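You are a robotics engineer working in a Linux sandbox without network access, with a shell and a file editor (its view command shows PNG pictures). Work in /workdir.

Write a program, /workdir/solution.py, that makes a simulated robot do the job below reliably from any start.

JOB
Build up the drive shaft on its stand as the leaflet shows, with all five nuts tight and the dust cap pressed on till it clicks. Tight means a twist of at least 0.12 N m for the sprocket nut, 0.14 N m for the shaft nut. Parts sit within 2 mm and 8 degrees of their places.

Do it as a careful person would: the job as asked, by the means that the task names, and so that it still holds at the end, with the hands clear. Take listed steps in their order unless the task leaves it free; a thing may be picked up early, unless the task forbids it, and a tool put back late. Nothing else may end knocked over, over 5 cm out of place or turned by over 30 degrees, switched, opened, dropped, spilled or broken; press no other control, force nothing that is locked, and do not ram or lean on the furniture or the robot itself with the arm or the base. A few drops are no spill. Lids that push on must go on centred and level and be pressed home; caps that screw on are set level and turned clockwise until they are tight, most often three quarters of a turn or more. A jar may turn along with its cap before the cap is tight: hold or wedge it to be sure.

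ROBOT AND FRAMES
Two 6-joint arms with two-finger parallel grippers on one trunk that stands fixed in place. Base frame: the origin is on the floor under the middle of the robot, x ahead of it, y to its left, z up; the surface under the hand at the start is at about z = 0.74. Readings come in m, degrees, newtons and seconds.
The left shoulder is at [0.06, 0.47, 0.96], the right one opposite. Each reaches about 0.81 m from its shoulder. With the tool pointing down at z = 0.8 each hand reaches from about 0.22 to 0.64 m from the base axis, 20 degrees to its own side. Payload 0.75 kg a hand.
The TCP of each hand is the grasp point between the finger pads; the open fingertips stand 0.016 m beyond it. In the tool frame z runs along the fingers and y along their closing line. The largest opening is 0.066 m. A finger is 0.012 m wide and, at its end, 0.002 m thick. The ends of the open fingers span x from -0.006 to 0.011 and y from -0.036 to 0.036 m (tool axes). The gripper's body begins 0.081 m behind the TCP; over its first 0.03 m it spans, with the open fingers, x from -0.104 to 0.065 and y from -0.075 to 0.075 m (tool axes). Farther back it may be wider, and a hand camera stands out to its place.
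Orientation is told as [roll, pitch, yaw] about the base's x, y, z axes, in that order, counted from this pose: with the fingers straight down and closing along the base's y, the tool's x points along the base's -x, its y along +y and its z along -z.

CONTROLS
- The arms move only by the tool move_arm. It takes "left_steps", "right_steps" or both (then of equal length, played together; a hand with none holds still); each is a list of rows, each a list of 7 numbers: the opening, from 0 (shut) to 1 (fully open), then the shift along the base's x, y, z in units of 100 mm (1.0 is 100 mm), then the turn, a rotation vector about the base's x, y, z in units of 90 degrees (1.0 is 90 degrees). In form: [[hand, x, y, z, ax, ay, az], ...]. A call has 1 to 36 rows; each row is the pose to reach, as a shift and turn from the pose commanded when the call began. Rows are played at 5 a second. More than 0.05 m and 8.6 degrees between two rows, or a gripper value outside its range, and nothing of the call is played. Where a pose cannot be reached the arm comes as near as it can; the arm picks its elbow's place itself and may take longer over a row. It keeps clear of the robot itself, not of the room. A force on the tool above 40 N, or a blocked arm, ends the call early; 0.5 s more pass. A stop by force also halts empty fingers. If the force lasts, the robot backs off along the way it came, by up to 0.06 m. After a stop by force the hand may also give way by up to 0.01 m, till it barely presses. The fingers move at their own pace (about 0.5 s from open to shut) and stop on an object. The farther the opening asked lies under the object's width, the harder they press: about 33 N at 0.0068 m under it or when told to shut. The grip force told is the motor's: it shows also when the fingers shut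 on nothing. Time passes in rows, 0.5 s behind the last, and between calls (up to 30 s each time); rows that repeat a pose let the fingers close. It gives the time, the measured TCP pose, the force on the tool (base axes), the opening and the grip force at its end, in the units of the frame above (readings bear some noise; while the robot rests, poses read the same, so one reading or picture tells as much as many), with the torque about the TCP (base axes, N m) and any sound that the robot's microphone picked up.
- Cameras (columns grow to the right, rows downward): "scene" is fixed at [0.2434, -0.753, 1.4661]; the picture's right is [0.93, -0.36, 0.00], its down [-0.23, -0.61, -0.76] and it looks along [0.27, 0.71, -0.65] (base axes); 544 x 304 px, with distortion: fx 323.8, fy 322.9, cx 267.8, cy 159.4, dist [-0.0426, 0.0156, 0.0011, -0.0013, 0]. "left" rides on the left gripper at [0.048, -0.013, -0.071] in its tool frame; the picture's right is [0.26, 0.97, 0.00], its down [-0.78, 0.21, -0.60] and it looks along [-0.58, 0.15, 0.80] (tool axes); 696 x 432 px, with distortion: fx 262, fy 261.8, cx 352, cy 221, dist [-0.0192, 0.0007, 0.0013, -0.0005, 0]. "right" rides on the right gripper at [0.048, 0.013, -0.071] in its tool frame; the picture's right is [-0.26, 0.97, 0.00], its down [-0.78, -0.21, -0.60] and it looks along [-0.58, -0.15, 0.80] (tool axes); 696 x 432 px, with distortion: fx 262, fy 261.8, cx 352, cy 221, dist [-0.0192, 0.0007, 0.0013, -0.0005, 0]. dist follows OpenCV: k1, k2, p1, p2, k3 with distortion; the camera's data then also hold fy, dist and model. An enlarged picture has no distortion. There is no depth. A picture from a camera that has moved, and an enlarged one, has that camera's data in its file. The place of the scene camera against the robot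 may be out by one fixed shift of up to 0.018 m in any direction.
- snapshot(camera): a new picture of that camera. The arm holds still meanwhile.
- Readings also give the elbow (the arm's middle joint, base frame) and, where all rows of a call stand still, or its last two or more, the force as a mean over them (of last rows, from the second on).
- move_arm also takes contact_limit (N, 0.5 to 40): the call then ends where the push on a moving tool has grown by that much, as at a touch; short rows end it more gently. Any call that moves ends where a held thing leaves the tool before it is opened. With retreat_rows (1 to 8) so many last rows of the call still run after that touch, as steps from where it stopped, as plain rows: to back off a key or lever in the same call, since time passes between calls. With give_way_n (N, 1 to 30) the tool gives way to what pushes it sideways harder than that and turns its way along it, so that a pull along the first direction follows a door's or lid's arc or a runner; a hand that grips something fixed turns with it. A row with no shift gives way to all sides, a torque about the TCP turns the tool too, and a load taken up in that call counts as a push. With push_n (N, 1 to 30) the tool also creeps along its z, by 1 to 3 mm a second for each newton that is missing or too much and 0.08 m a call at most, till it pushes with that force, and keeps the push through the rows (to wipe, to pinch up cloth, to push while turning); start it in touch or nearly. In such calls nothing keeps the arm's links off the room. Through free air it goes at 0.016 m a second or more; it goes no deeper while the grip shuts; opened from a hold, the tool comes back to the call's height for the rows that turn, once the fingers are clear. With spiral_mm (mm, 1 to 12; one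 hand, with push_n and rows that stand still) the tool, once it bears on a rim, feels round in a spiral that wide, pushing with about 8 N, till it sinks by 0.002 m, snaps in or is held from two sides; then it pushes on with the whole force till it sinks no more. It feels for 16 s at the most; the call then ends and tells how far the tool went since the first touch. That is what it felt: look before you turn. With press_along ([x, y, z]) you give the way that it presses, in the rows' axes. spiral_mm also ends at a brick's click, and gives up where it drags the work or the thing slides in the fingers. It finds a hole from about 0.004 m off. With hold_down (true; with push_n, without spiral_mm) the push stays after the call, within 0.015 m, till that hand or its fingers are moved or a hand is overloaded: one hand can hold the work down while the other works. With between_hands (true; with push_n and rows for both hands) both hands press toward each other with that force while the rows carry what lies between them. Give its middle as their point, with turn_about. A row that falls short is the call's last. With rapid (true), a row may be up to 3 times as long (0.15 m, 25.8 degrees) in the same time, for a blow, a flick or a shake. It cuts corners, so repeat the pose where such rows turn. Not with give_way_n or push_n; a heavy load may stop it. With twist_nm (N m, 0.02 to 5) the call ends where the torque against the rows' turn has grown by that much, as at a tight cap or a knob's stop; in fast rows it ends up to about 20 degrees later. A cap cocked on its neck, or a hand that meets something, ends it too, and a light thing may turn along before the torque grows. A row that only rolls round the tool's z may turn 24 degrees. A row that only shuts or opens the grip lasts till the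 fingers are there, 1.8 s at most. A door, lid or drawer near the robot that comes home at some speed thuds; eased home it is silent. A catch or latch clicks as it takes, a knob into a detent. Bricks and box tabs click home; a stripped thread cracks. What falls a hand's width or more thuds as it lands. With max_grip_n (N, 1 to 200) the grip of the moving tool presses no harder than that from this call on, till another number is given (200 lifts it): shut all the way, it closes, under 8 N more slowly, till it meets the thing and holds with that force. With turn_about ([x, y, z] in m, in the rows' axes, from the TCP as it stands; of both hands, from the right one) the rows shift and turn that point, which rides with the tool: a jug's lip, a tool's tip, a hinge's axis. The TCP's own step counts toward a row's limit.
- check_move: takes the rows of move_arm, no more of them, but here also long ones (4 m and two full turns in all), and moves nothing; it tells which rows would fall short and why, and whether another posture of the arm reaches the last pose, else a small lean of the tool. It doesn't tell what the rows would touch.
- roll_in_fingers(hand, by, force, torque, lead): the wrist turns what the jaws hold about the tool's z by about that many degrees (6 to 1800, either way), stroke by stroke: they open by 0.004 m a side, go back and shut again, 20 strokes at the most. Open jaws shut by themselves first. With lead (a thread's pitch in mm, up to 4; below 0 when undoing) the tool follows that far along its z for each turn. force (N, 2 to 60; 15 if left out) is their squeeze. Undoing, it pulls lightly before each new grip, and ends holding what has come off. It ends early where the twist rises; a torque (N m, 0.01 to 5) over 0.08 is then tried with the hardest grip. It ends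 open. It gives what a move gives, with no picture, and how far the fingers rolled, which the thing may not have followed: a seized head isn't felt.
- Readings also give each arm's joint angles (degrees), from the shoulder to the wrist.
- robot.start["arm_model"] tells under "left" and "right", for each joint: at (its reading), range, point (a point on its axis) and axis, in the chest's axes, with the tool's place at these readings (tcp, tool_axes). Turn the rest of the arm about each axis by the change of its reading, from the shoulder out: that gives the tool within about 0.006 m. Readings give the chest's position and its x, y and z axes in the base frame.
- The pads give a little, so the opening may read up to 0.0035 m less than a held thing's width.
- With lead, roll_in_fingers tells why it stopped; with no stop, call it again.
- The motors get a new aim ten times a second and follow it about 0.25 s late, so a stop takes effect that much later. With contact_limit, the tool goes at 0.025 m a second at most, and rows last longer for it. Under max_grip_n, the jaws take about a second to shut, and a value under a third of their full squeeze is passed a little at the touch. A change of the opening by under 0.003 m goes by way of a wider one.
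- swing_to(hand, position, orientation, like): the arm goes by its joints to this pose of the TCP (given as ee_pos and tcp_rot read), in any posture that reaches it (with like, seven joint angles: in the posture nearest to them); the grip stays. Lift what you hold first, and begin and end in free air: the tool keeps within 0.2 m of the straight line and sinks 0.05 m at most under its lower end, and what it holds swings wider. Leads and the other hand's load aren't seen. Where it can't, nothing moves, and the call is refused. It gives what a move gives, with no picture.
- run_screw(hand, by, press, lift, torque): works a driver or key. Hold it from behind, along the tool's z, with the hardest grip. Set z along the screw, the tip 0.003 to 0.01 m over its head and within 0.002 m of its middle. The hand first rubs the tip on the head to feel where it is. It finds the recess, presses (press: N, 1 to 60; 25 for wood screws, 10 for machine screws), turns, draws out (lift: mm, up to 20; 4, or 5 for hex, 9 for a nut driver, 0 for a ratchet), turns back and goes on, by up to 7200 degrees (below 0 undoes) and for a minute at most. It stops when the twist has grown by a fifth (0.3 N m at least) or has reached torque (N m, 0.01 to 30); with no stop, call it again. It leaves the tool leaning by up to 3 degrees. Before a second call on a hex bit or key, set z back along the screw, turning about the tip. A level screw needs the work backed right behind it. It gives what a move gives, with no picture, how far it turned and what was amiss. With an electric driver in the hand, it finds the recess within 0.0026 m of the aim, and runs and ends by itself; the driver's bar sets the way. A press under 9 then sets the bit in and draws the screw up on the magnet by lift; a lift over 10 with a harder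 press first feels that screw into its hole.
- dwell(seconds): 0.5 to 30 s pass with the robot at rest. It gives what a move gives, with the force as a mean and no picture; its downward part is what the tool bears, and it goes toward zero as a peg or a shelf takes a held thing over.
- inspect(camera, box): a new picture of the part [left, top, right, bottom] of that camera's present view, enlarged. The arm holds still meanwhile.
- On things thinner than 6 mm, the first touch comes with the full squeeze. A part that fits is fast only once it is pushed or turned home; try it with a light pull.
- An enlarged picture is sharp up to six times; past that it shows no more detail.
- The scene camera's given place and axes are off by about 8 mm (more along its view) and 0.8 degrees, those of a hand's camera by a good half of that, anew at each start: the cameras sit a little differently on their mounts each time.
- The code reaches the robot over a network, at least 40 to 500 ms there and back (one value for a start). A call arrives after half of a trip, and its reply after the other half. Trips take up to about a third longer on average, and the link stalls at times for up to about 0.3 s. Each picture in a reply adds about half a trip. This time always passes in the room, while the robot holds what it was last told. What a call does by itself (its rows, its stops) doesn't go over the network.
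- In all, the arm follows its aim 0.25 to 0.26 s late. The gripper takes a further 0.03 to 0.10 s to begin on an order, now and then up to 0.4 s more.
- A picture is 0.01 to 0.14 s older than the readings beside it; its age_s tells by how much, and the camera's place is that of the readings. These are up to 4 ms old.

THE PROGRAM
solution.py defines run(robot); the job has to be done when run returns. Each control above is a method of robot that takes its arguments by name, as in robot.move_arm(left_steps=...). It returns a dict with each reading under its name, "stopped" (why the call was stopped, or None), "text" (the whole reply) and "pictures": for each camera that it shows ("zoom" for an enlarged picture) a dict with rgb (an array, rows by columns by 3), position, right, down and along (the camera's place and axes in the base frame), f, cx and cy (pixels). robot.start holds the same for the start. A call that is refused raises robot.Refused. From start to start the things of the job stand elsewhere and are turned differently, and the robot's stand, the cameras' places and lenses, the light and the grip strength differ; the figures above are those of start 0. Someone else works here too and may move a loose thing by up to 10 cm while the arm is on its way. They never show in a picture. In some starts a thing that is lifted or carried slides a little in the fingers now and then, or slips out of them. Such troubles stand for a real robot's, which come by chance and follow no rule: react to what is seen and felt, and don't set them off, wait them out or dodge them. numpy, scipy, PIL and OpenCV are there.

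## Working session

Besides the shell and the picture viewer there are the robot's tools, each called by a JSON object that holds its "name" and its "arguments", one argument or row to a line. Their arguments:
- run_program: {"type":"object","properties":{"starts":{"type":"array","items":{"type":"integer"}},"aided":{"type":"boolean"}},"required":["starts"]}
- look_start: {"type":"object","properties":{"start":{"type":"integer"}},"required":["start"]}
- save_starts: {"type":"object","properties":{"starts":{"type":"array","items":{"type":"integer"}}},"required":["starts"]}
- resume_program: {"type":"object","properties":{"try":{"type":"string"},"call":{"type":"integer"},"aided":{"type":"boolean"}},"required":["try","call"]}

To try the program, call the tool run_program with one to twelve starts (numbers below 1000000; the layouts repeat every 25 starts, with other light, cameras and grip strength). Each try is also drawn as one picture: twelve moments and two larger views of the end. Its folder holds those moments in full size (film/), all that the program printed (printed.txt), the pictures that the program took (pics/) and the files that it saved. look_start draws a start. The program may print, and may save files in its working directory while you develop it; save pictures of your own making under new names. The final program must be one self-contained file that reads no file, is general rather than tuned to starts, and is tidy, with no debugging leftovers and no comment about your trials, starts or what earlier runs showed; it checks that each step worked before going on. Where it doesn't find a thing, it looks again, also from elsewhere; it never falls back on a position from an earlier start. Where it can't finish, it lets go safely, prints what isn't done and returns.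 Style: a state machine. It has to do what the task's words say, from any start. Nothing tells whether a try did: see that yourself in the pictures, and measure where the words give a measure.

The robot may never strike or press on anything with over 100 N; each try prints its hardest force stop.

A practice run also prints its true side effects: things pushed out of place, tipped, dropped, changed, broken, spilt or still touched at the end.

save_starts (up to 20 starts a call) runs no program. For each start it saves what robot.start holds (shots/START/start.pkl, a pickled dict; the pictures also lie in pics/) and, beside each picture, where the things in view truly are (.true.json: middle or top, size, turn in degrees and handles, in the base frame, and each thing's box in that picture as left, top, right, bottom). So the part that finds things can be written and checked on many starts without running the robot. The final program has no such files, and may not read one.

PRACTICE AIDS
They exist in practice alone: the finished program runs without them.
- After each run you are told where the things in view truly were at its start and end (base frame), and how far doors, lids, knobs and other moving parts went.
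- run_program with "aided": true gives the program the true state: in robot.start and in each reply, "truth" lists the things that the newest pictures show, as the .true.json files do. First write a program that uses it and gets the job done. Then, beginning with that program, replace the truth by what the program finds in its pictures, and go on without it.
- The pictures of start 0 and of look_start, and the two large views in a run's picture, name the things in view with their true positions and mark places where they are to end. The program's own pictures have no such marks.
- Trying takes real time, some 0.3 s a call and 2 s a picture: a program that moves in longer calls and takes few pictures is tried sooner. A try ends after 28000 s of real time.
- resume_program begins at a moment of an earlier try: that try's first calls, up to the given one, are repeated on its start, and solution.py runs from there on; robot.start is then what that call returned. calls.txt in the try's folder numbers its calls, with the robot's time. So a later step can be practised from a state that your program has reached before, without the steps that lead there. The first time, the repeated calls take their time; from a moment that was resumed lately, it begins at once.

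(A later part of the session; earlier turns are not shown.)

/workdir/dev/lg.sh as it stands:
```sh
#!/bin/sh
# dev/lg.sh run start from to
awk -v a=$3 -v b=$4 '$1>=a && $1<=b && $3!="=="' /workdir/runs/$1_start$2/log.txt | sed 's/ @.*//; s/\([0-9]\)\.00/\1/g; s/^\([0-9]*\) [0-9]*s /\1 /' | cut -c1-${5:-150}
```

```bash
cd /workdir && dev/lg.sh 033 79 380 400 150; echo ...; dev/lg.sh 033 79 478 535 150; echo ...; dev/lg.sh 033 79 925 984 150
```

```text
380 lower 0 2.29 7.29 2.58 3.21 [-1.2 -1.5] [-3.1 -1.8 1.2]
381 lower 0 -0.29 5.71 2.81 0.40 [-0.1 -0.2] [-4.1 -3.1 -1.5]
382 pressed [-0.1 2.1 0.7 0.5 -0.8 0.4] [-3.8 -2.6 -0.6]
383 turned [0.7 0.4 6.0 0.2 -0.6 0.2] [-6.7 -8.1 -0.4] [0.1 0.1 0.1]
387 stack 0.56 [-0.5 0.2 0.2] -1.91
387 stack 0.50 [0.1 0.2 0.3] -0.28
387 mounted 0.55 [1.0 0.5 -0.7 0.0 -0.7 22.5] 148.81 err[0.8 -0.8 -0.8] tilt 1/0 yaw+29
387 wrench right 35 60 4 12.14
390 stack 0.53 [0.1 -0.0 -0.1] 0.31
390 stack 0.55 [0.1 0.1 0.1] -0.16
390 mounted 0.60 [-0.3 0.3 0.4 0.7 -0.0 0.1] 149.17 err[0.5 -0.5 -0.4] tilt 1/0 yaw+29
392 spin 7 1090.53 16.30 18.90 0.09 [-6.4 -7.5 0.0] [-1.8 1.3 -0.5]
393 spin 24 970.53 16.30 18.60 0.10 [-7.0 -7.6 -0.9] [-3.3 2.6 -0.5]
394 spin 24 850.53 16.40 18.60 0.06 [-7.3 -7.7 -0.6] [-3.3 3.4 0.5]
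395 spin 24 730.53 16.40 19 0.07 [-11.0 -10.6 0.6] [-5.2 4.2 -0.4]
396 spin 24 610.53 16.20 18.50 0.09 [-8.1 -8.7 0.3] [-5.2 4.4 1.6]
396 TROUBLE Trouble the jaws have missed the sprocket nut
400 stack 0.60 [0.5 0.2 -0.7] 5.62
400 stack 0.54 [-0.2 -0.1 0.1] 0.72
400 mounted 0.59 [0.1 -1.1 -0.0 -1.1 0.4 -6.2] 147.47 err[0.6 -1.1 -0.1] tilt 0/0 yaw+29
400 wrench right 35 60 4 12.14
...
481 stack 0.51 [0.0 -0.0 0.3] -0.43
481 stack 0.53 [0.3 0.1 -0.1] 0.84
481 mounted 0.67 [0.1 0.3 0.1 1.4 -0.9 -0.1] 149.98 err[-0.3 -0.7 0.4] tilt 1/0 yaw+29
485 spin 15 979.65 16.20 18.60 0.15 [-5.8 -8.8 -0.5] [-2.9 2.9 -0.1]
486 spin 36 739.65 16.20 18.60 0.11 [-7.5 -9.7 -0.3] [-4.6 5.3 0.4]
486 TROUBLE Trouble the jaws have missed the sprocket nut
490 stack 0 [0.0 0.0 0.0] 0
490 stack 0 [0.0 0.0 0.0] 0
490 mounted 0 [0.0 0.0 0.0 0.0 0.0 0.0] 148.73 err[-0.3 -2.7 0.1] tilt 1/0 yaw+26
490 TROUBLE Trouble the sprocket nut is not seen on its seat
493 stack 0.53 [-1.4 -0.2 0.0] -4.28
493 stack 0.57 [0.1 0.0 0.2] 0.41
493 mounted 0.67 [-0.3 -2.5 -1.1 -1.0 0.1 7.6] 148.81 err[-0.2 -0.1 0.2] tilt 1/0 yaw+30
493 wrench right 30 120 4 12.14
497 stack 0.52 [-0.5 0.0 -0.1] -0.48
497 stack 0.56 [0.1 0.0 0.0] 0.96
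497 mounted 0.68 [0.1 0.4 -0.1 0.7 0.8 -0.3] 148.70 err[0.1 -0.2 0.1] tilt 0/0 yaw+30
502 spin 16 974.26 16.30 18.10 0.12 [-4.6 -7.5 -2.3] [-3.9 0.1 -0.0]
503 spin 36 734.26 16.30 19 0.13 [-4.1 -7.1 0.9] [-2.0 0.2 0.1]
504 spin 36 494.26 16.30 18.70 0.10 [-5.2 -8.2 -1.3] [-2.6 -1.1 -1.5]
505 spin 36 254.26 16.30 18.80 0.09 [-5.9 -7.8 -1.3] [-3.4 -0.1 0.6]
506 spin 36 14.26 16.30 18.70 0.12 [-4.1 -7.7 -0.9] [0.1 -2.6 -0.4]
508 stack 0.51 [-0.7 -0.5 0.1] 4.58
508 stack 0.40 [0.3 0.0 -0.1] 0.26
508 mounted 0.62 [0.1 -0.6 -0.2 -0.4 -0.4 -4.7] 144.74 err[0.0 0.1 0.1] tilt 1/0 yaw+29
508 round None 5.36 2.35 2.19 0
509 spin 36 331.98 16.30 18.40 0.09 [-5.5 -7.5 -0.6] [-3.5 1.5 -0.2]
510 spin 36 91.98 16.10 19.10 0.14 [-5.1 -8.7 0.0] [-3.0 1.0 0.4]
512 stack 0.53 [-0.3 0.0 0.1] 1.49
512 stack 0.45 [0.2 -0.0 -0.0] 0.40
512 mounted 0.57 [0.2 0.0 -0.1 -0.3 0.1 -1.8] 142.94 err[0.3 -0.1 0.3] tilt 1/0 yaw+28
512 round None 2.19 0.86 0.75 0
513 grip -0.04 16.20 18.70 -0.04
514 step 14.96 16.20 18.70 0.06 [8.8 6.9 -0.2]
515 step 29.97 16 18.50 0.07 [6.9 5.2 0.5]
516 step 44.97 16 18.70 0.05 [5.2 5.7 -1.2]
517 step 59.98 16.30 18.10 0 [4.4 7.1 0.6]
518 step 74.98 16.40 18.80 0.04 [-5.6 -4.3 0.4]
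519 step 89.99 16.40 18.40 0.04 [-5.5 -5.5 1.1]
520 step 104.99 16.40 18.80 0.09 [-4.9 -5.9 -1.0]
521 step 120 16.40 18.50 0.11 [-5.9 -6.4 0.1]
522 grip 0 16.40 18.30 0.05
523 step 15 16.40 18.70 0.09 [7.5 6.9 -1.9]
524 step 30 16.40 18.90 0.05 [8.9 7.4 -1.0]
525 step 45 16.40 18.20 0.05 [7.1 5.7 -1.1]
526 step 60 16.40 18.30 0 [5.8 7.1 -1.0]
527 step 75 16.40 18.90 0.03 [-5.6 -5.5 0.3]
528 step 90 16.10 19 0.14 [-3.1 -3.8 -1.2]
529 step 105 16.60 19.60 0.20 [-5.0 -5.6 0.0]
530 STOPPED stopped in row 3 (right hand): the held thing left the tool; the commanded pose is now the measured one
530 TROUBLE Stopped the right arm was stopped: stopped in row 3 (right hand): the held thing left the tool; the commanded pose is now the measured one
532 stack 0 [0.0 0.0 0.0] 0
532 stack 0 [0.0 0.0 0.0] 0
532 mounted 0 [0.0 0.0 0.0 0.0 0.0 0.0] 142.11 err[0.3 -1.1 0.5] tilt 1/0 yaw-8
532 TROUBLE Trouble the sprocket nut is not seen on its seat
535 stack 0.53 [0.1 -0.5 -0.1] -0.83
535 stack 0.56 [0.2 0.0 0.1] 0.41
535 mounted 0.12 [0.2 1.3 4.4 -0.1 -0.1 24.6] 153.25 err[0.2 5.4 11.6] tilt 1/0 yaw+16
535 TROUBLE Trouble the sprocket nut is not seen on its seat
...
925 turned [2.9 1.9 5.3 2.2 -1.5 0.0] [-3.5 -4.2 1.8] [-0.1 -0.0 0.1]
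929 stack 0.55 [0.3 0.0 0.1] -0.05
929 stack 0 [0.0 0.0 0.0] 0
929 mounted 0.67 [0.4 -0.1 0.0 0.2 -0.8 -8.4] 167.50 err[-1.6 -2.5 0.3] tilt 1/0 yaw+30
929 wrench right 39 120 0 14.11
932 stack 0.50 [-0.1 -0.3 0.1] 0.12
932 stack 0 [0.0 0.0 0.0] 0
932 mounted 0.55 [0.3 0.0 -0.0 0.3 0.7 -0.4] 167.47 err[-1.6 -2.4 0.2] tilt 0/0 yaw+29
934 spin 13 1000.44 18.30 19.10 0.26 [3.3 0.2 -2.1] [-2.9 1.3 2.6]
935 spin 36 760.44 18.20 18.40 0.26 [2.3 -0.4 0.1] [-4.0 2.3 2.2]
936 spin 36 520.44 18.30 19.30 0.23 [4.0 1.4 0.5] [-3.1 1.4 1.1]
937 spin 36 280.44 18.30 19 0.26 [3.4 0.7 -0.2] [-3.6 1.5 -0.6]
938 spin 36 40.44 18.30 18.50 0.25 [3.1 -0.3 -0.9] [-4.0 2.0 0.7]
940 stack 0.47 [-0.8 0.1 -0.2] 1.43
940 stack 0 [0.0 0.0 0.0] 0
940 mounted 0.57 [0.2 -0.1 0.2 -0.3 -0.2 1.1] 162.50 err[-1.7 -2.5 0.2] tilt 0/0 yaw+30
940 round None 5.98 3.04 3.14 0
941 spin 36 638.11 18.40 19.10 0.25 [2.9 -0.5 -0.4] [-2.3 1.7 0.2]
942 spin 36 398.11 18.40 19.30 0.24 [4.5 0.4 0.9] [-2.2 1.3 0.5]
943 spin 36 158.11 18.40 18.50 0.25 [3.2 0.0 0.7] [-2.7 1.6 0.1]
944 spin 18 38.11 18.40 19 0.27 [3.6 0.0 -0.2] [-2.9 1.5 0.8]
946 stack 0.45 [-0.1 -0.6 0.1] 5.48
946 stack 0 [0.0 0.0 0.0] 0
946 mounted 0.51 [0.2 0.3 -0.1 0.1 0.7 1.6] 158.30 err[-1.7 -1.1 0.1] tilt 0/0 yaw+29
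946 round None 3.14 0.71 0.74 0
947 grip -1.64 18.70 19.20 -0.14
948 step 13.56 18.60 18 0.06 [9.8 5.6 0.6]
949 step 28.77 18.60 18.10 0.12 [7.1 3.2 -0.2]
950 step 43.97 18.60 19 0.07 [1.2 -1.2 1.7]
951 step 59.18 18.60 18.50 0.02 [-1.9 -2.5 2.3]
952 step 74.38 18.60 18.60 0 [-11.9 -12.3 4.6]
953 step 89.59 18.60 17.90 0.13 [-5.1 -5.7 1.5]
954 step 104.79 18.70 18.60 0.18 [-1.2 -1.8 -0.4]
955 step 120 18.70 19 0.26 [1.0 -1.0 -0.2]
956 grip 0 18.70 18.80 -0.19
957 step 15 18.60 18.80 0.10 [9.6 6.3 0.7]
958 step 30 18.60 18.30 0.09 [7.4 4.0 -0.5]
959 step 45 18.60 18.20 0.10 [4.0 1.7 0.2]
960 step 60 18.60 18.20 0.01 [0.7 0.3 1.5]
961 step 75 18.60 18.40 0.06 [-9.0 -9.2 2.7]
962 step 90 18.60 18.70 0.22 [-6.0 -6.2 1.4]
963 step 105 18.60 18.60 0.29 [-1.8 -4.2 0.9]
964 step 120 18.60 18.60 0.24 [-3.2 -4.3 0.2]
965 grip 0 18.70 18.50 -0.09
966 step 15 16.70 10.90 0.09 [6.1 0.5 0.7]
967 step 30 14.90 3.80 0.28 [-3.3 -8.6 2.5]
968 step 45 14.80 3.70 0.36 [-5.8 -10.1 4.9]
969 step 60 16.30 6.50 0.54 [-9.3 -9.0 6.2]
971 stack 0.10 [-1.3 0.0 0.4] 3.29
971 stack 0.11 [3.4 1.7 -0.4] -7.05
971 mounted 0.16 [0.4 -0.4 0.2 0.0 -0.9 -17.9] 157.16 err[8.4 -11.7 -0.1] tilt 1/0 yaw+13
971 TROUBLE Trouble the shaft nut is not seen on its seat
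973 stack 0.10 [-0.4 0.9 0.2] 1.94
973 stack 0.10 [-0.4 1.0 0.2] 2.01
973 mounted 0.25 [0.4 -1.2 7.5 -1.6 1.9 -13.7] 164.46 err[8.7 -12.5 7.2] tilt 3/0 yaw+17
973 TROUBLE Trouble the shaft nut is not seen on its seat
975 stack 0.07 [-0.6 0.2 0.1] -7.14
975 stack 0.15 [-5.7 6.1 0.6] -8.82
975 mounted 0.18 [-0.5 0.6 7.8 -0.6 1.5 3.5] 175.35 err[7.7 -10.7 18.1] tilt 2/0 yaw-26
975 TROUBLE Trouble the shaft nut is not seen on its seat
977 stand again 0.47 [-8.5 10.1 0.0] -4.70
979 stack 0.50 [-0.6 0.2 0.1] -3.63
979 stack 0 [0.0 0.0 0.0] 0
979 mounted 0.24 [0.4 -0.2 0.2 2.0 1.0 4.9] 167.73 err[0.1 -1.6 10.5] tilt 3/0 yaw-29
979 TROUBLE Trouble the shaft nut is not seen on its seat
981 stand again 0.49 [0.4 -0.2 0.0] 0.07
983 stack 0.61 [-0.2 0.2 -0.1] -6.44
983 stack 0.04 [-0.0 -0.0 -0.0] -0.19
983 mounted 0.24 [1.1 0.6 -2.5 -1.1 -2.9 2.6] 164.98 err[0.5 -0.6 7.7] tilt 3/0 yaw+29
983 TROUBLE Trouble the shaft nut is not seen on its seat
983 TROUBLE Lost the shaft nut is not where it was
```

```bash
cd /workdir && cat > dev/a3.py <<'EOF'
import re,sys,numpy as np
def vecs(l): return [np.array(v.split(),float) for v in re.findall(r'\[([-\d. ]+)\]',l)]
for s in sys.argv[2:]:
    L=open(f'runs/{sys.argv[1]}_start{s}/log.txt').read().split('\n'); print('#',s); cur=None; out=[]
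    for l in L:
        w=l.split()
        if len(w)<3: continue
        if w[2]=='==' and w[3]=='screw': step=w[4]
        if w[2]=='wrench': cur=dict(n=w[0],step=step,hand=w[3],desc='%s l%.0f s%.0f +%.0f'%(w[3][0],float(w[4]),float(w[5]),float(w[6])),m=[],g=[],end=[]); out.append(cur)
        if w[2]=='spin':
            m=vecs(l)[1]; r=np.array([.72,.69 if cur['hand']=='right' else -.69]); t=np.array([-r[1],r[0]]); cur['m'].append((m[:2]@r,m[:2]@t,m[2])); cur['g'].append(float(w[5]))
        if w[2]=='round' and w[3]!='None': cur['end'].append(w[3][0]+w[-1])
        if w[2]=='TROUBLE' and 'screw' in l: cur['end'].append('X'+w[3][0])
    for c in out:
        m=np.array(c['m']).reshape(-1,3)
        print(c['n'],c['step'],c['desc'],'rad/tan/z',*(['%+.1f %+.1f %+.1f'%tuple(m.mean(0)),'max %.1f'%np.abs(m).max(),'gap %.1f'%max(c['g'])] if len(m) else []),*c['end'])
EOF
python3 dev/a3.py 033 75 76 78 79 80 81 82 83 84 85 86
```

```text
# 75
323 10 l l35 s60 +4 rad/tan/z -0.2 -0.6 +0.0 max 2.2 gap 18.6 XT
# 76
368 10 l l30 s120 +4 rad/tan/z -0.8 +0.3 +0.3 max 1.6 gap 16.5 w0.25
449 11 l l20 s120 +4 rad/tan/z -0.3 +0.1 +0.1 max 0.9 gap 16.5 w0.28
501 12 l l20 s120 +4 rad/tan/z +0.5 -1.5 +0.1 max 2.3 gap 16.8 w0.22
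562 13 l l30 s120 +4 rad/tan/z +0.1 +0.6 +0.5 max 2.7 gap 16.5 w0.26
654 15 l l20 s120 +0 rad/tan/z -0.3 +1.0 -0.3 max 1.6 gap 18.3 s0.32 s0.37
# 78
351 10 r l35 s60 +4 rad/tan/z -0.6 +2.2 -0.0 max 2.9 gap 16.3 w0.27
431 11 r l30 s120 +4 rad/tan/z +0.4 +2.0 +0.2 max 2.9 gap 16.5 w0.25
509 12 r l30 s60 +4 rad/tan/z -1.0 +1.0 -0.2 max 2.1 gap 16.4 w0.26
614 13 r l25 s120 +4 rad/tan/z -0.0 +2.2 +0.3 max 3.0 gap 16.3 s0.36 s0.36
700 15 r l39 s120 +0 rad/tan/z +0.8 +1.5 +0.3 max 2.6 gap 18.2 XS
743 15 r l39 s120 +0 rad/tan/z w0.00 w0.01
# 79
387 10 r l35 s60 +4 rad/tan/z -0.5 +4.9 +0.1 max 6.8 gap 16.4 XT
400 10 r l35 s60 +4 rad/tan/z -0.1 +1.5 -0.0 max 2.5 gap 16.2 w0.15 w0.15
477 11 r l30 s120 +4 rad/tan/z +0.1 +5.5 +0.2 max 7.0 gap 16.2 XT
493 11 r l30 s120 +4 rad/tan/z -2.0 +1.7 -0.1 max 3.5 gap 16.3 XS
539 11 r l25 s120 +4 rad/tan/z XS
562 11 r l30 s120 +4 rad/tan/z w0.05 XS
592 11 r l30 s120 +4 rad/tan/z w0.07 w0.07
630 12 r l35 s60 +4 rad/tan/z -0.6 +1.3 -0.3 max 2.5 gap 16.4 w0.18
711 13 r l30 s120 +4 rad/tan/z -0.0 +3.2 +0.0 max 3.9 gap 16.4 XS
757 13 r l30 s120 +4 rad/tan/z w0.00 XS
774 13 r l30 s120 +4 rad/tan/z XS
789 13 r l30 s120 +4 rad/tan/z XS
803 13 r l30 s120 +4 rad/tan/z XS
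816 13 r l30 s120 +4 rad/tan/z XS
830 13 r l30 s120 +4 rad/tan/z XS
843 13 r l30 s120 +4 rad/tan/z w0.02 XS
857 13 r l30 s120 +4 rad/tan/z w0.00 w0.10
929 15 r l39 s120 +0 rad/tan/z -1.1 +3.3 +0.8 max 4.4 gap 18.4 XT
# 80
372 10 l l35 s60 +4 rad/tan/z +0.3 -1.0 +0.0 max 2.0 gap 18.6 w0.31
446 11 l l35 s120 +4 rad/tan/z +0.4 -1.7 +0.6 max 3.3 gap 16.4 w0.30
515 12 l l35 s120 +4 rad/tan/z +0.4 +1.0 -0.1 max 2.0 gap 16.2 w0.25
622 13 r l42 s120 +4 rad/tan/z +0.3 +2.7 +0.3 max 3.3 gap 16.5 XS
673 13 r l30 s60 +4 rad/tan/z w0.03 w0.01
734 15 l l35 s60 +0 rad/tan/z +0.5 -0.5 -0.1 max 2.5 gap 18.4 w0.07 w0.12
# 81
398 10 l l35 s60 +4 rad/tan/z -0.4 +0.1 -0.0 max 1.7 gap 16.5 s0.32 w0.31
479 11 l l35 s120 +4 rad/tan/z -0.2 +0.0 +0.2 max 1.8 gap 16.2 w0.25
546 12 l l35 s120 +4 rad/tan/z -0.9 +1.2 +0.3 max 2.0 gap 16.4 w0.16 w0.22
619 13 r l39 s120 +4 rad/tan/z -1.0 +1.4 -0.0 max 2.6 gap 16.6 w0.23
710 15 l l30 s60 +0 rad/tan/z -0.4 -0.0 -0.0 max 2.5 gap 18.4 s0.36 s0.36
# 82
344 10 l l35 s60 +4 rad/tan/z -0.1 -0.2 +0.1 max 1.8 gap 18.3 w0.28
424 11 l l35 s120 +4 rad/tan/z -0.7 +1.4 +0.6 max 3.3 gap 16.4 w0.24
492 12 l l35 s120 +4 rad/tan/z -1.0 -0.7 +0.2 max 2.0 gap 16.4 w0.19
547 13 l l35 s60 +4 rad/tan/z -1.4 +0.2 -0.0 max 2.5 gap 16.7 w0.21
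664 15 l l30 s60 +0 rad/tan/z -0.4 +0.3 -0.0 max 2.1 gap 18.4 w0.28
# 83
370 10 l l35 s60 +4 rad/tan/z -0.1 -0.8 -0.1 max 1.3 gap 18.3 w0.20
460 11 l l25 s120 +4 rad/tan/z +1.1 -0.3 +0.3 max 1.6 gap 16.7 w0.22
531 12 l l30 s120 +4 rad/tan/z +0.6 -0.1 +0.2 max 1.5 gap 16.5 w0.22
596 13 l l30 s60 +4 rad/tan/z -0.0 +1.4 +0.0 max 3.9 gap 16.5 w0.21
695 15 l l35 s120 +0 rad/tan/z +0.4 -0.4 +0.3 max 1.6 gap 18.5 w0.21
# 84
328 10 l l35 s60 +4 rad/tan/z -0.4 +0.2 +0.1 max 2.2 gap 16.2 s0.45 s0.45
419 11 l l35 s120 +4 rad/tan/z -0.2 +0.8 +0.6 max 2.2 gap 16.5 w0.27
487 12 l l35 s120 +4 rad/tan/z +0.2 +1.1 +0.4 max 3.3 gap 16.4 w0.20
542 13 r l42 s120 +4 rad/tan/z +0.2 -0.4 +0.4 max 1.8 gap 16.5 s0.43 s0.42
631 15 l l30 s60 +0 rad/tan/z -0.4 +0.1 -0.0 max 2.6 gap 18.5 w0.31
# 85
354 10 l l35 s60 +4 rad/tan/z -1.5 +0.4 -0.1 max 2.2 gap 18.4 w0.23
440 11 l l35 s120 +4 rad/tan/z -0.4 +0.3 +0.4 max 1.7 gap 16.6 w0.23
500 12 l l35 s120 +4 rad/tan/z +0.0 -1.3 +0.5 max 2.7 gap 16.5 w0.22
568 13 r l39 s120 +4 rad/tan/z -0.1 +1.5 +0.5 max 2.5 gap 16.4 w0.23
659 15 l l30 s60 +0 rad/tan/z -1.0 +0.0 +0.2 max 2.0 gap 18.6 s0.34 w0.34
# 86
352 10 l l35 s60 +4 rad/tan/z -0.9 -0.1 -0.0 max 1.5 gap 16.5 w0.18
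434 11 l l39 s120 +4 rad/tan/z -0.7 +1.8 +0.3 max 2.7 gap 16.4 w0.29
500 12 l l39 s120 +4 rad/tan/z +0.6 -0.6 +0.1 max 1.7 gap 16.2 w0.22
565 13 r l30 s60 +4 rad/tan/z -0.8 -0.2 +0.0 max 1.8 gap 16.5 w0.24
663 15 l l35 s60 +0 rad/tan/z -0.8 +0.2 -0.0 max 1.5 gap 18.6 w0.23
```

```bash
cd /workdir; wc -l src/*; cat src/p_screw.py
```

```text
   103 src/a_geom.py
   174 src/b_model.py
   137 src/c_parts.py
   234 src/d_fit.py
   110 src/e_kin.py
   284 src/f_arm.py
    85 src/g_stand.py
   151 src/h_space.py
   181 src/i_cell.py
   341 src/j_plan.py
    59 src/l_survey.py
   216 src/m_find.py
   114 src/n_hands.py
   212 src/o_mount.py
   127 src/p_screw.py
   252 src/z_job.py
  2780 total


# ----------------------------------------------------------------------------
# Running a nut down. The jaws are the torque wrench: a tight nut wedges them
# apart, which at this squeeze takes over 0.2 N m
# ----------------------------------------------------------------------------

WRENCH_SQUEEZE, WEDGED, DOWN, TIGHT = 23.0, 1.0 * MM, 1.2 * MM, 0.17


class Wrench:
    """A hand that turns one nut stroke by stroke."""

    def __init__(self, cell, nut, final):
        self.cell, self.nut, self.final, self.pitch = cell, nut, final, THREADS[nut.kind]
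        self.strokes = plan_strokes(cell, nut, final)[1]
        if self.strokes is None:
            raise Trouble(f"no arm can turn the {nut.kind.name}")
        self.arm, self.span = self.strokes.arm, self.strokes.span
        self.wide = nut.kind.width + 12 * MM
        self.shut = nut.kind.width - 6.8 * MM * WRENCH_SQUEEZE / self.arm.strength
        self.at, self.torques, self.twist = self.span / 2, [], 0.0
        note("wrench", self.arm.hand, self.strokes.lean / DEG, self.span / DEG, (self.strokes.lowest - final) * 1e3, self.shut * 1e3)  # dev

    def hand(self, turned):
        return self.strokes.hand(turned, self.nut.T[2, 3])

    def turns_left(self):
        return (self.nut.T[2, 3] - self.final) / self.pitch

    def come_near(self):
        self.cell.travel(self.arm, withdrawn(self.hand(self.at), 0.6 * APPROACH), self.wide)
        self.look()
        self.arm.move(self.hand(self.at))
        self.arm.settle(self.hand(self.at), (1.2, 1.5, 1.2))

    def look(self):
        self.arm.set_gap(self.wide)
        measure_mounted(self.cell, self.arm, self.nut, (-2, 2, -4, 4))
        self.strokes.axis = self.nut.centre

    def square(self):
        """How far into a stroke the jaws are square to the nut's flats."""
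        return (self.strokes.azimuth - heading(self.nut.T[:, 0]) - 30 * DEG + 4 * DEG) % (60 * DEG) - 4 * DEG

    def swing_back(self, to):
        """The rows that open the jaws, take them back along the stroke and close them."""
        rows = [(self.arm.joints_for(self.hand(self.at + share * (to - self.at))), self.wide)
                for share in (0, *eased(abs(to - self.at) / (24 * DEG)))]
        self.at = to
        return rows + [rows[-1], (rows[-1][0], self.shut)]

    def swing_on(self, to, step=24 * DEG):
        """The rows that turn the nut with the closed jaws."""
        rows = []
        for turned in self.at + (to - self.at) * eased((to - self.at) / step):
            sunk = min(self.pitch * (turned - self.at) / (2 * math.pi), max(self.nut.T[2, 3] - self.final, 0))
            self.nut.T = shifted(self.nut.T, -sunk * UP) @ pose(turn_z(self.at - turned))
            self.at = turned
            rows.append((self.arm.joints_for(self.hand(turned)), self.shut))
        return rows + rows[-1:]

    def watch(self):
        """Makes sure that the jaws are on the nut, and trims their height."""
        arm, miss = self.arm, (self.arm.T - self.hand(self.at))[:3, 3]
        if not grips(arm, self.nut.kind) or arm.squeeze < 5 or norm(miss) > 7 * MM:
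            raise Trouble(f"the jaws have missed the {self.nut.kind.name}")
        arm.leads.lift(-0.6 * miss[2])

    def spin_down(self, turns):
        """Quick strokes, for no more than so many turns."""
        left, start, rows = 2 * math.pi * turns, self.square(), []
        while left >= self.span - start:
            left -= self.span - start
            rows += self.swing_back(start) + self.swing_on(self.span)
            start = 0.0
            if len(rows) > 20 or left < self.span or not self.torques:
                self.arm.cycle(rows)
                self.torques.append(self.arm.torque[2])
                note("spin", len(rows), left / DEG, self.arm.gap * 1e3, self.arm.squeeze, self.arm.torque[2], self.arm.force, difference(self.arm.T, self.hand(self.at))[:3] * 1e3)  # dev
                self.watch()
                rows = []
                if self.arm.gap > self.nut.kind.width + WEDGED:
                    return

    def tighten(self, turns):
        """Short steps, for about so many turns; tells what ended them early: "wedged" jaws or a "stiff" turn."""
        arm, left, start = self.arm, 2 * math.pi * turns, self.square()
        while left > 0:
            arm.cycle(self.swing_back(start))
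            least, count = arm.gap, max(1, round((self.span - start) / (15 * DEG)))
            note("grip", start / DEG, arm.gap * 1e3, arm.squeeze, arm.torque[2])  # dev
            self.watch()
            for turned in np.linspace(start, self.span, count + 1)[1:]:
                arm.follow([q for q, _ in self.swing_on(turned, 12 * DEG)[:-1]], learn=False)
                note("step", turned / DEG, arm.gap * 1e3, arm.squeeze, arm.torque[2], arm.force)  # dev
                self.torques.append(arm.torque[2])
                self.twist = max(self.torques[-3:]) - np.median(self.torques)
                if arm.gap > least + WEDGED:
                    return "wedged"
                if arm.torque[2] > np.median(self.torques) + 0.3:
                    return "stiff"
                least = min(least, arm.gap)
            left, start = left - (self.span - start), 0.0
        return None


def screw_down(cell, nut, final):
    """Runs a started nut down and makes it tight."""
    wrench = Wrench(cell, nut, final)
    wrench.come_near()
    counted, endings = wrench.turns_left(), 0
    for _ in range(10):
        seen, ending = wrench.turns_left(), None
        left = seen if seen > counted + 1 else min(seen, counted)
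        if left > 1.05:
            wrench.spin_down(min(left - 0.6, 3.05))
        else:
            ending = wrench.tighten(1.0)
        counted = wrench.turns_left() - seen + left
        wrench.look()
        note("round", ending, seen, counted, wrench.turns_left(), wrench.twist)  # dev
        if ending and nut.T[2, 3] < final + DOWN:
            endings += 1
            if endings > 1 or ending == "wedged" and wrench.twist > TIGHT:
                return back_off(wrench.arm)
    raise Trouble(f"the {nut.kind.name} does not get tight")
```

```bash
cd /workdir; cat src/z_job.py
```

```text
# ----------------------------------------------------------------------------
# The state machine: each state does one thing, checks it and names the next
# ----------------------------------------------------------------------------

class Job:
    SETBACKS, SEARCHES, TRIES = 16, 5, 3

    def __init__(self, robot):
        self.cell, self.troubles = Cell(robot), (Trouble, robot.Refused, ValueError, np.linalg.LinAlgError)
        self.unready, self.ungauged = list(self.cell.arms.values()), list(self.cell.arms.values())
        self.done, self.setbacks, self.searches, self.trouble = 0, 0, 0, None
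        self.last_seen, self.fallen = None, False
        self.seat = self.take = self.staging = self.target = self.previewer = self.released = None
        self.tries = self.checks = self.looks = 0

    def run(self):
        state = self.calibrate
        while state:
            try:
                enter(self, state)  # dev
                state = state()
            except self.troubles as trouble:
                blame(trouble)  # dev
                self.trouble, self.setbacks = trouble, self.setbacks + 1
                state = self.recover if self.setbacks <= self.SETBACKS else self.finish

    @property
    def arm(self):
        return self.take.arm

    @property
    def part(self):
        return self.take.part

    def calibrate(self):
        """Measures the cameras' mounts and the arms' errors, and finds the stand."""
        while self.unready:
            ready_arm(self.unready[0])
            self.unready.pop(0)
        while self.ungauged:
            gauge_arm(self.cell, self.ungauged[0])
            self.ungauged.pop(0)
        return self.plan

    def search(self):
        """Looks for the parts whose places are not known: first near where one was lost, then all over the table."""
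        cell, near, self.last_seen, self.searches = self.cell, self.last_seen, None, self.searches + 1
        spots = table_spots(cell) if near is None else table_spots(cell, near, 0.14)
        find_parts(cell, survey(cell, spots, self.searches - 1), spots, self.fallen or self.searches > 2)
        return self.plan

    def plan(self):
        """Chooses the next part to take, and how."""
        cell, self.take = self.cell, None
        if self.done == len(LEAFLET):
            return self.finish
        self.seat, missing = Seat(cell, *LEAFLET[self.done]), cell.missing()
        at_hand = any(part.kind is self.seat.kind and not part.mounted for part in cell.parts)
        if missing and self.searches < (3 if at_hand else self.SEARCHES):
            return self.search
        if not at_hand:
            self.trouble = Trouble(f"no {self.seat.kind.name} is to be found")
            return self.finish
        cost, self.take, *poses = plan_step(cell, self.seat)
        if self.take is None:
            part = next(part for part in cell.parts if part.kind is self.seat.kind and not part.mounted)
            raise Lost(part, False) if self.setbacks % 2 == 0 else Trouble(f"no arm gets at the {part.kind.name}")
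        self.staging, self.tries, self.checks = poses if poses[0] is not None else None, 0, 0
        note("plan", self.part.kind.name, cost, self.arm.hand, self.take.lean / DEG, self.part.centre * 1e3, self.staging and self.staging[1][:3, 3] * 1e3)  # dev
        in_doubt = self.part.kind.wide or self.setbacks >= self.TRIES
        return self.preview if in_doubt and not self.staging and self.previewer is not self.arm else self.approach

    def preview(self):
        """Looks at the seat while the hand is empty and hides nothing."""
        cell, arm, grip = self.cell, self.arm, self.take.grip
        self.previewer = arm
        if self.setbacks >= self.TRIES:
            find_stand_again(cell, arm)
        seat = Seat(cell, *LEAFLET[self.done])
        cell.travel(arm, withdrawn(shifted(seat.best(arm, grip)[1] @ grip, seat.mouth * UP)), FULL_OPENING)
        sight_seat(cell, arm, seat, self.part)
        return self.approach

    def approach(self):
        """Goes over the part and makes sure that it lies as planned for."""
        self.looks += 1
        if confirm_take(self.cell, self.take):
            return self.pick
        if self.looks > 4:
            raise Trouble(f"the {self.part.kind.name} looks different each time")
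        return self.plan

    def pick(self):
        self.looks = 0
        take_up(self.cell, self.take)
        return self.stage if self.staging else self.carry

    def stage(self):
        """Puts the part down on the mat, to be taken anew."""
        poses, self.staging, self.previewer = self.staging, None, None
        put_down(self.cell, self.arm, self.seat, poses)
        return self.plan

    def carry(self):
        """Brings the part over its seat."""
        self.seat, self.tries = Seat(self.cell, *LEAFLET[self.done], lenient=True), self.tries + 1
        cost, self.target, _ = self.seat.best(self.arm, inv(self.arm.hold))
        note("carry", cost)  # dev
        if cost == math.inf or self.part.kind is not self.seat.kind or self.tries > self.TRIES:
            return self.stage
        self.cell.travel(self.arm, shifted(self.target @ inv(self.arm.hold), (self.seat.rise + HOVER) * UP))
        return self.align

    def align(self):
        """Looks at the part and its seat once more, and takes the part down as far as it has room."""
        cell, arm, part = self.cell, self.arm, self.part
        if not measure_hold(cell, arm):
            raise Trouble(f"the {part.kind.name} is not seen in the fingers")
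        if not part.kind.wide and not sight_seat(cell, arm, self.seat, part) and part.kind is SPROCKET_NUT:
            raise Trouble("the sprocket is not seen in its place")
        self.seat = Seat(cell, *LEAFLET[self.done], lenient=True)
        self.target = pose(self.target[:3, :3], self.seat.T[:3, 3])
        if self.seat.judge(arm, self.target @ inv(arm.hold))[0] == math.inf:
            raise Trouble(f"the {part.kind.name} has shifted in the fingers")
        bring_over(arm, self.seat, self.target)
        return self.mount

    def mount(self):
        """Slides the part onto its seat, starts its thread or presses it home, and lets go."""
        arm, part, seat = self.arm, self.part, self.seat
        arm.sounds.clear()
        goal = lower(arm, seat, self.target, seat.judge(arm, self.target @ inv(arm.hold))[1])
        part.T = self.released = pose((goal @ arm.hold)[:3, :3], seat.T[:3, 3])
        if part.kind in THREADS:
            start_thread(arm, seat, goal)
        elif part.kind is CAP:
            press_cap(arm, goal)
        part.mounted = True
        let_go(arm, part.kind)
        return self.check

    def check(self):
        """Looks whether the part sits on its seat; if it is not seen at once, from farther off and where it was let go."""
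        cell, arm, part = self.cell, self.arm, self.part
        self.checks += 1
        if self.checks > 4:
            raise Lost(part, True)
        if self.checks > 2:
            find_stand_again(cell, arm)
            self.seat = Seat(cell, *LEAFLET[self.done], lenient=True)
        if self.checks > 1:
            part.T = pose(part.T[:3, :3], [*self.seat.T[:2, 3], (self.released, self.seat.T)[self.checks % 2][2, 3]])
            place = pose(self.target[:3, :3], part.T[:3, 3])
            cell.travel(arm, withdrawn(place @ inv(arm.hold), APPROACH + 8 * MM * self.checks))
        measure_mounted(cell, arm, part, [rise for rise in (3.5, 7, 11, 15, 20, -3) if rise < self.seat.rise / MM + 2])
        self.checks, self.released = 0, part.T
        high = part.T[2, 3] - self.seat.T[2, 3]
        if high > (2.5 if part.kind in THREADS else 1.9) * MM or part.kind is CAP and not clicked(arm):
            self.trouble, self.setbacks = Trouble(f"the {part.kind.name} does not reach its seat"), self.setbacks + 1
            return self.regrip if self.setbacks <= self.SETBACKS else self.finish
        return self.screw if part.kind in THREADS else self.advance

    def regrip(self):
        """Takes hold again of a part that has not reached its seat."""
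        arm, part = self.arm, self.part
        place = pose(self.target[:3, :3], part.T[:3, 3])
        hand = place @ self.take.grip
        self.cell.travel(arm, withdrawn(hand), part.kind.width + 9 * MM)
        close_on(arm, part, hand, inv(unspun(place, part.T) if self.seat.keyed else place) @ hand)
        self.tries = 0
        return self.mount

    def screw(self):
        screw_down(self.cell, self.part, self.seat.final)
        return self.advance

    def advance(self):
        """Books the step as done."""
        part, hub = self.part, self.seat.hub
        part.T = pose(turn_z(heading(part.T[:, 0])), [*part.T[:2, 3], self.seat.final])
        if hub and self.seat.keyed:
            hub.T = hub.T @ pose(turn_z(wrap(heading(part.T[:, 0]) - heading(hub.T[:, 0]), part.kind.period)))
        self.done, self.setbacks, self.searches, self.fallen, self.previewer = self.done + 1, 0, 0, False, None
        return self.plan

    def recover(self):
        """Gets the hands free after a trouble, and chooses where to go on."""
        cell, trouble = self.cell, self.trouble
        if self.ungauged:
            return self.calibrate
        if self.take and not self.part.mounted and not self.arm.held:
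            self.part.shunned.append(self.take.hand)
        for arm in cell.arms.values():
            if arm.held and not grips(arm, arm.held.kind):
                arm.held.T = arm.T @ arm.hold
                trouble, arm.held = Lost(arm.held, True), None
        if isinstance(trouble, Lost) and trouble.part in cell.parts:
            cell.parts.remove(trouble.part)
            cell.doubted.append(trouble.part)
            self.last_seen, self.fallen, self.searches, self.take = trouble.part.centre, trouble.fallen, 0, None
        for arm in cell.arms.values():
            held = arm.held
            get_clear(cell, arm)
            if held and held.mounted:
                self.released = held.T
        if self.take and self.arm.held:
            return self.carry
        return self.check if self.take and self.part.mounted else self.plan

    def finish(self):
        """Leaves nothing in the hands, draws both arms back and says what is left undone."""
        cell = self.cell
        for arm in sorted(cell.arms.values(), key=lambda arm: arm.held is None) if cell.board is not None else ():
            for attempt in range(4):
                try:
                    if attempt or self.done < len(LEAFLET):
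                        get_clear(cell, arm)
                    if arm.held:
                        put_down(cell, arm, self.seat) if attempt < 2 else leave_below(arm)
                    cell.park(arm)
                    break
                except self.troubles as trouble:
                    print(f"Trouble in clearing the {arm.hand} arm: {trouble}.")
        if self.done == len(LEAFLET):
            print("The drive shaft is built up, its five nuts are tight and the dust cap has clicked home.")
        else:
            print(f"Stopped, as {self.trouble}. Not done: {', '.join(step[0].name for step in LEAFLET[self.done:])}.")


def get_clear(cell, arm):
    """Lifts a held part off the stand or the mat, unless it sticks on the shaft; an empty hand opens and draws back."""
    if cell.parked(arm):
        return
    if arm.held:
        part, T = arm.held, arm.T @ arm.hold
        if norm((T[:3, 3] - cell.stand.point(0))[:2]) > 8 * MM:
            arm.move(shifted(arm.T, max(MAT_TOP + 0.04 - T[2, 3], 15 * MM) * UP), 0.01, learn=False)
        elif not lift_off(cell, arm):
            part.T, part.mounted = pose(T[:3, :3], cell.stand.point((arm.T @ arm.hold)[2, 3] - MAT_TOP)), True
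            let_go(arm, part.kind)
        return
    if arm.squeeze > 3:
        arm.move(arm.T, learn=False)
        arm.set_gap(arm.gap + 9 * MM)
    if min(cell.space().room(arm, arm.q, arm.gap)) < 0.02:
        back_off(arm)


def run(robot):
    Job(robot).run()
```

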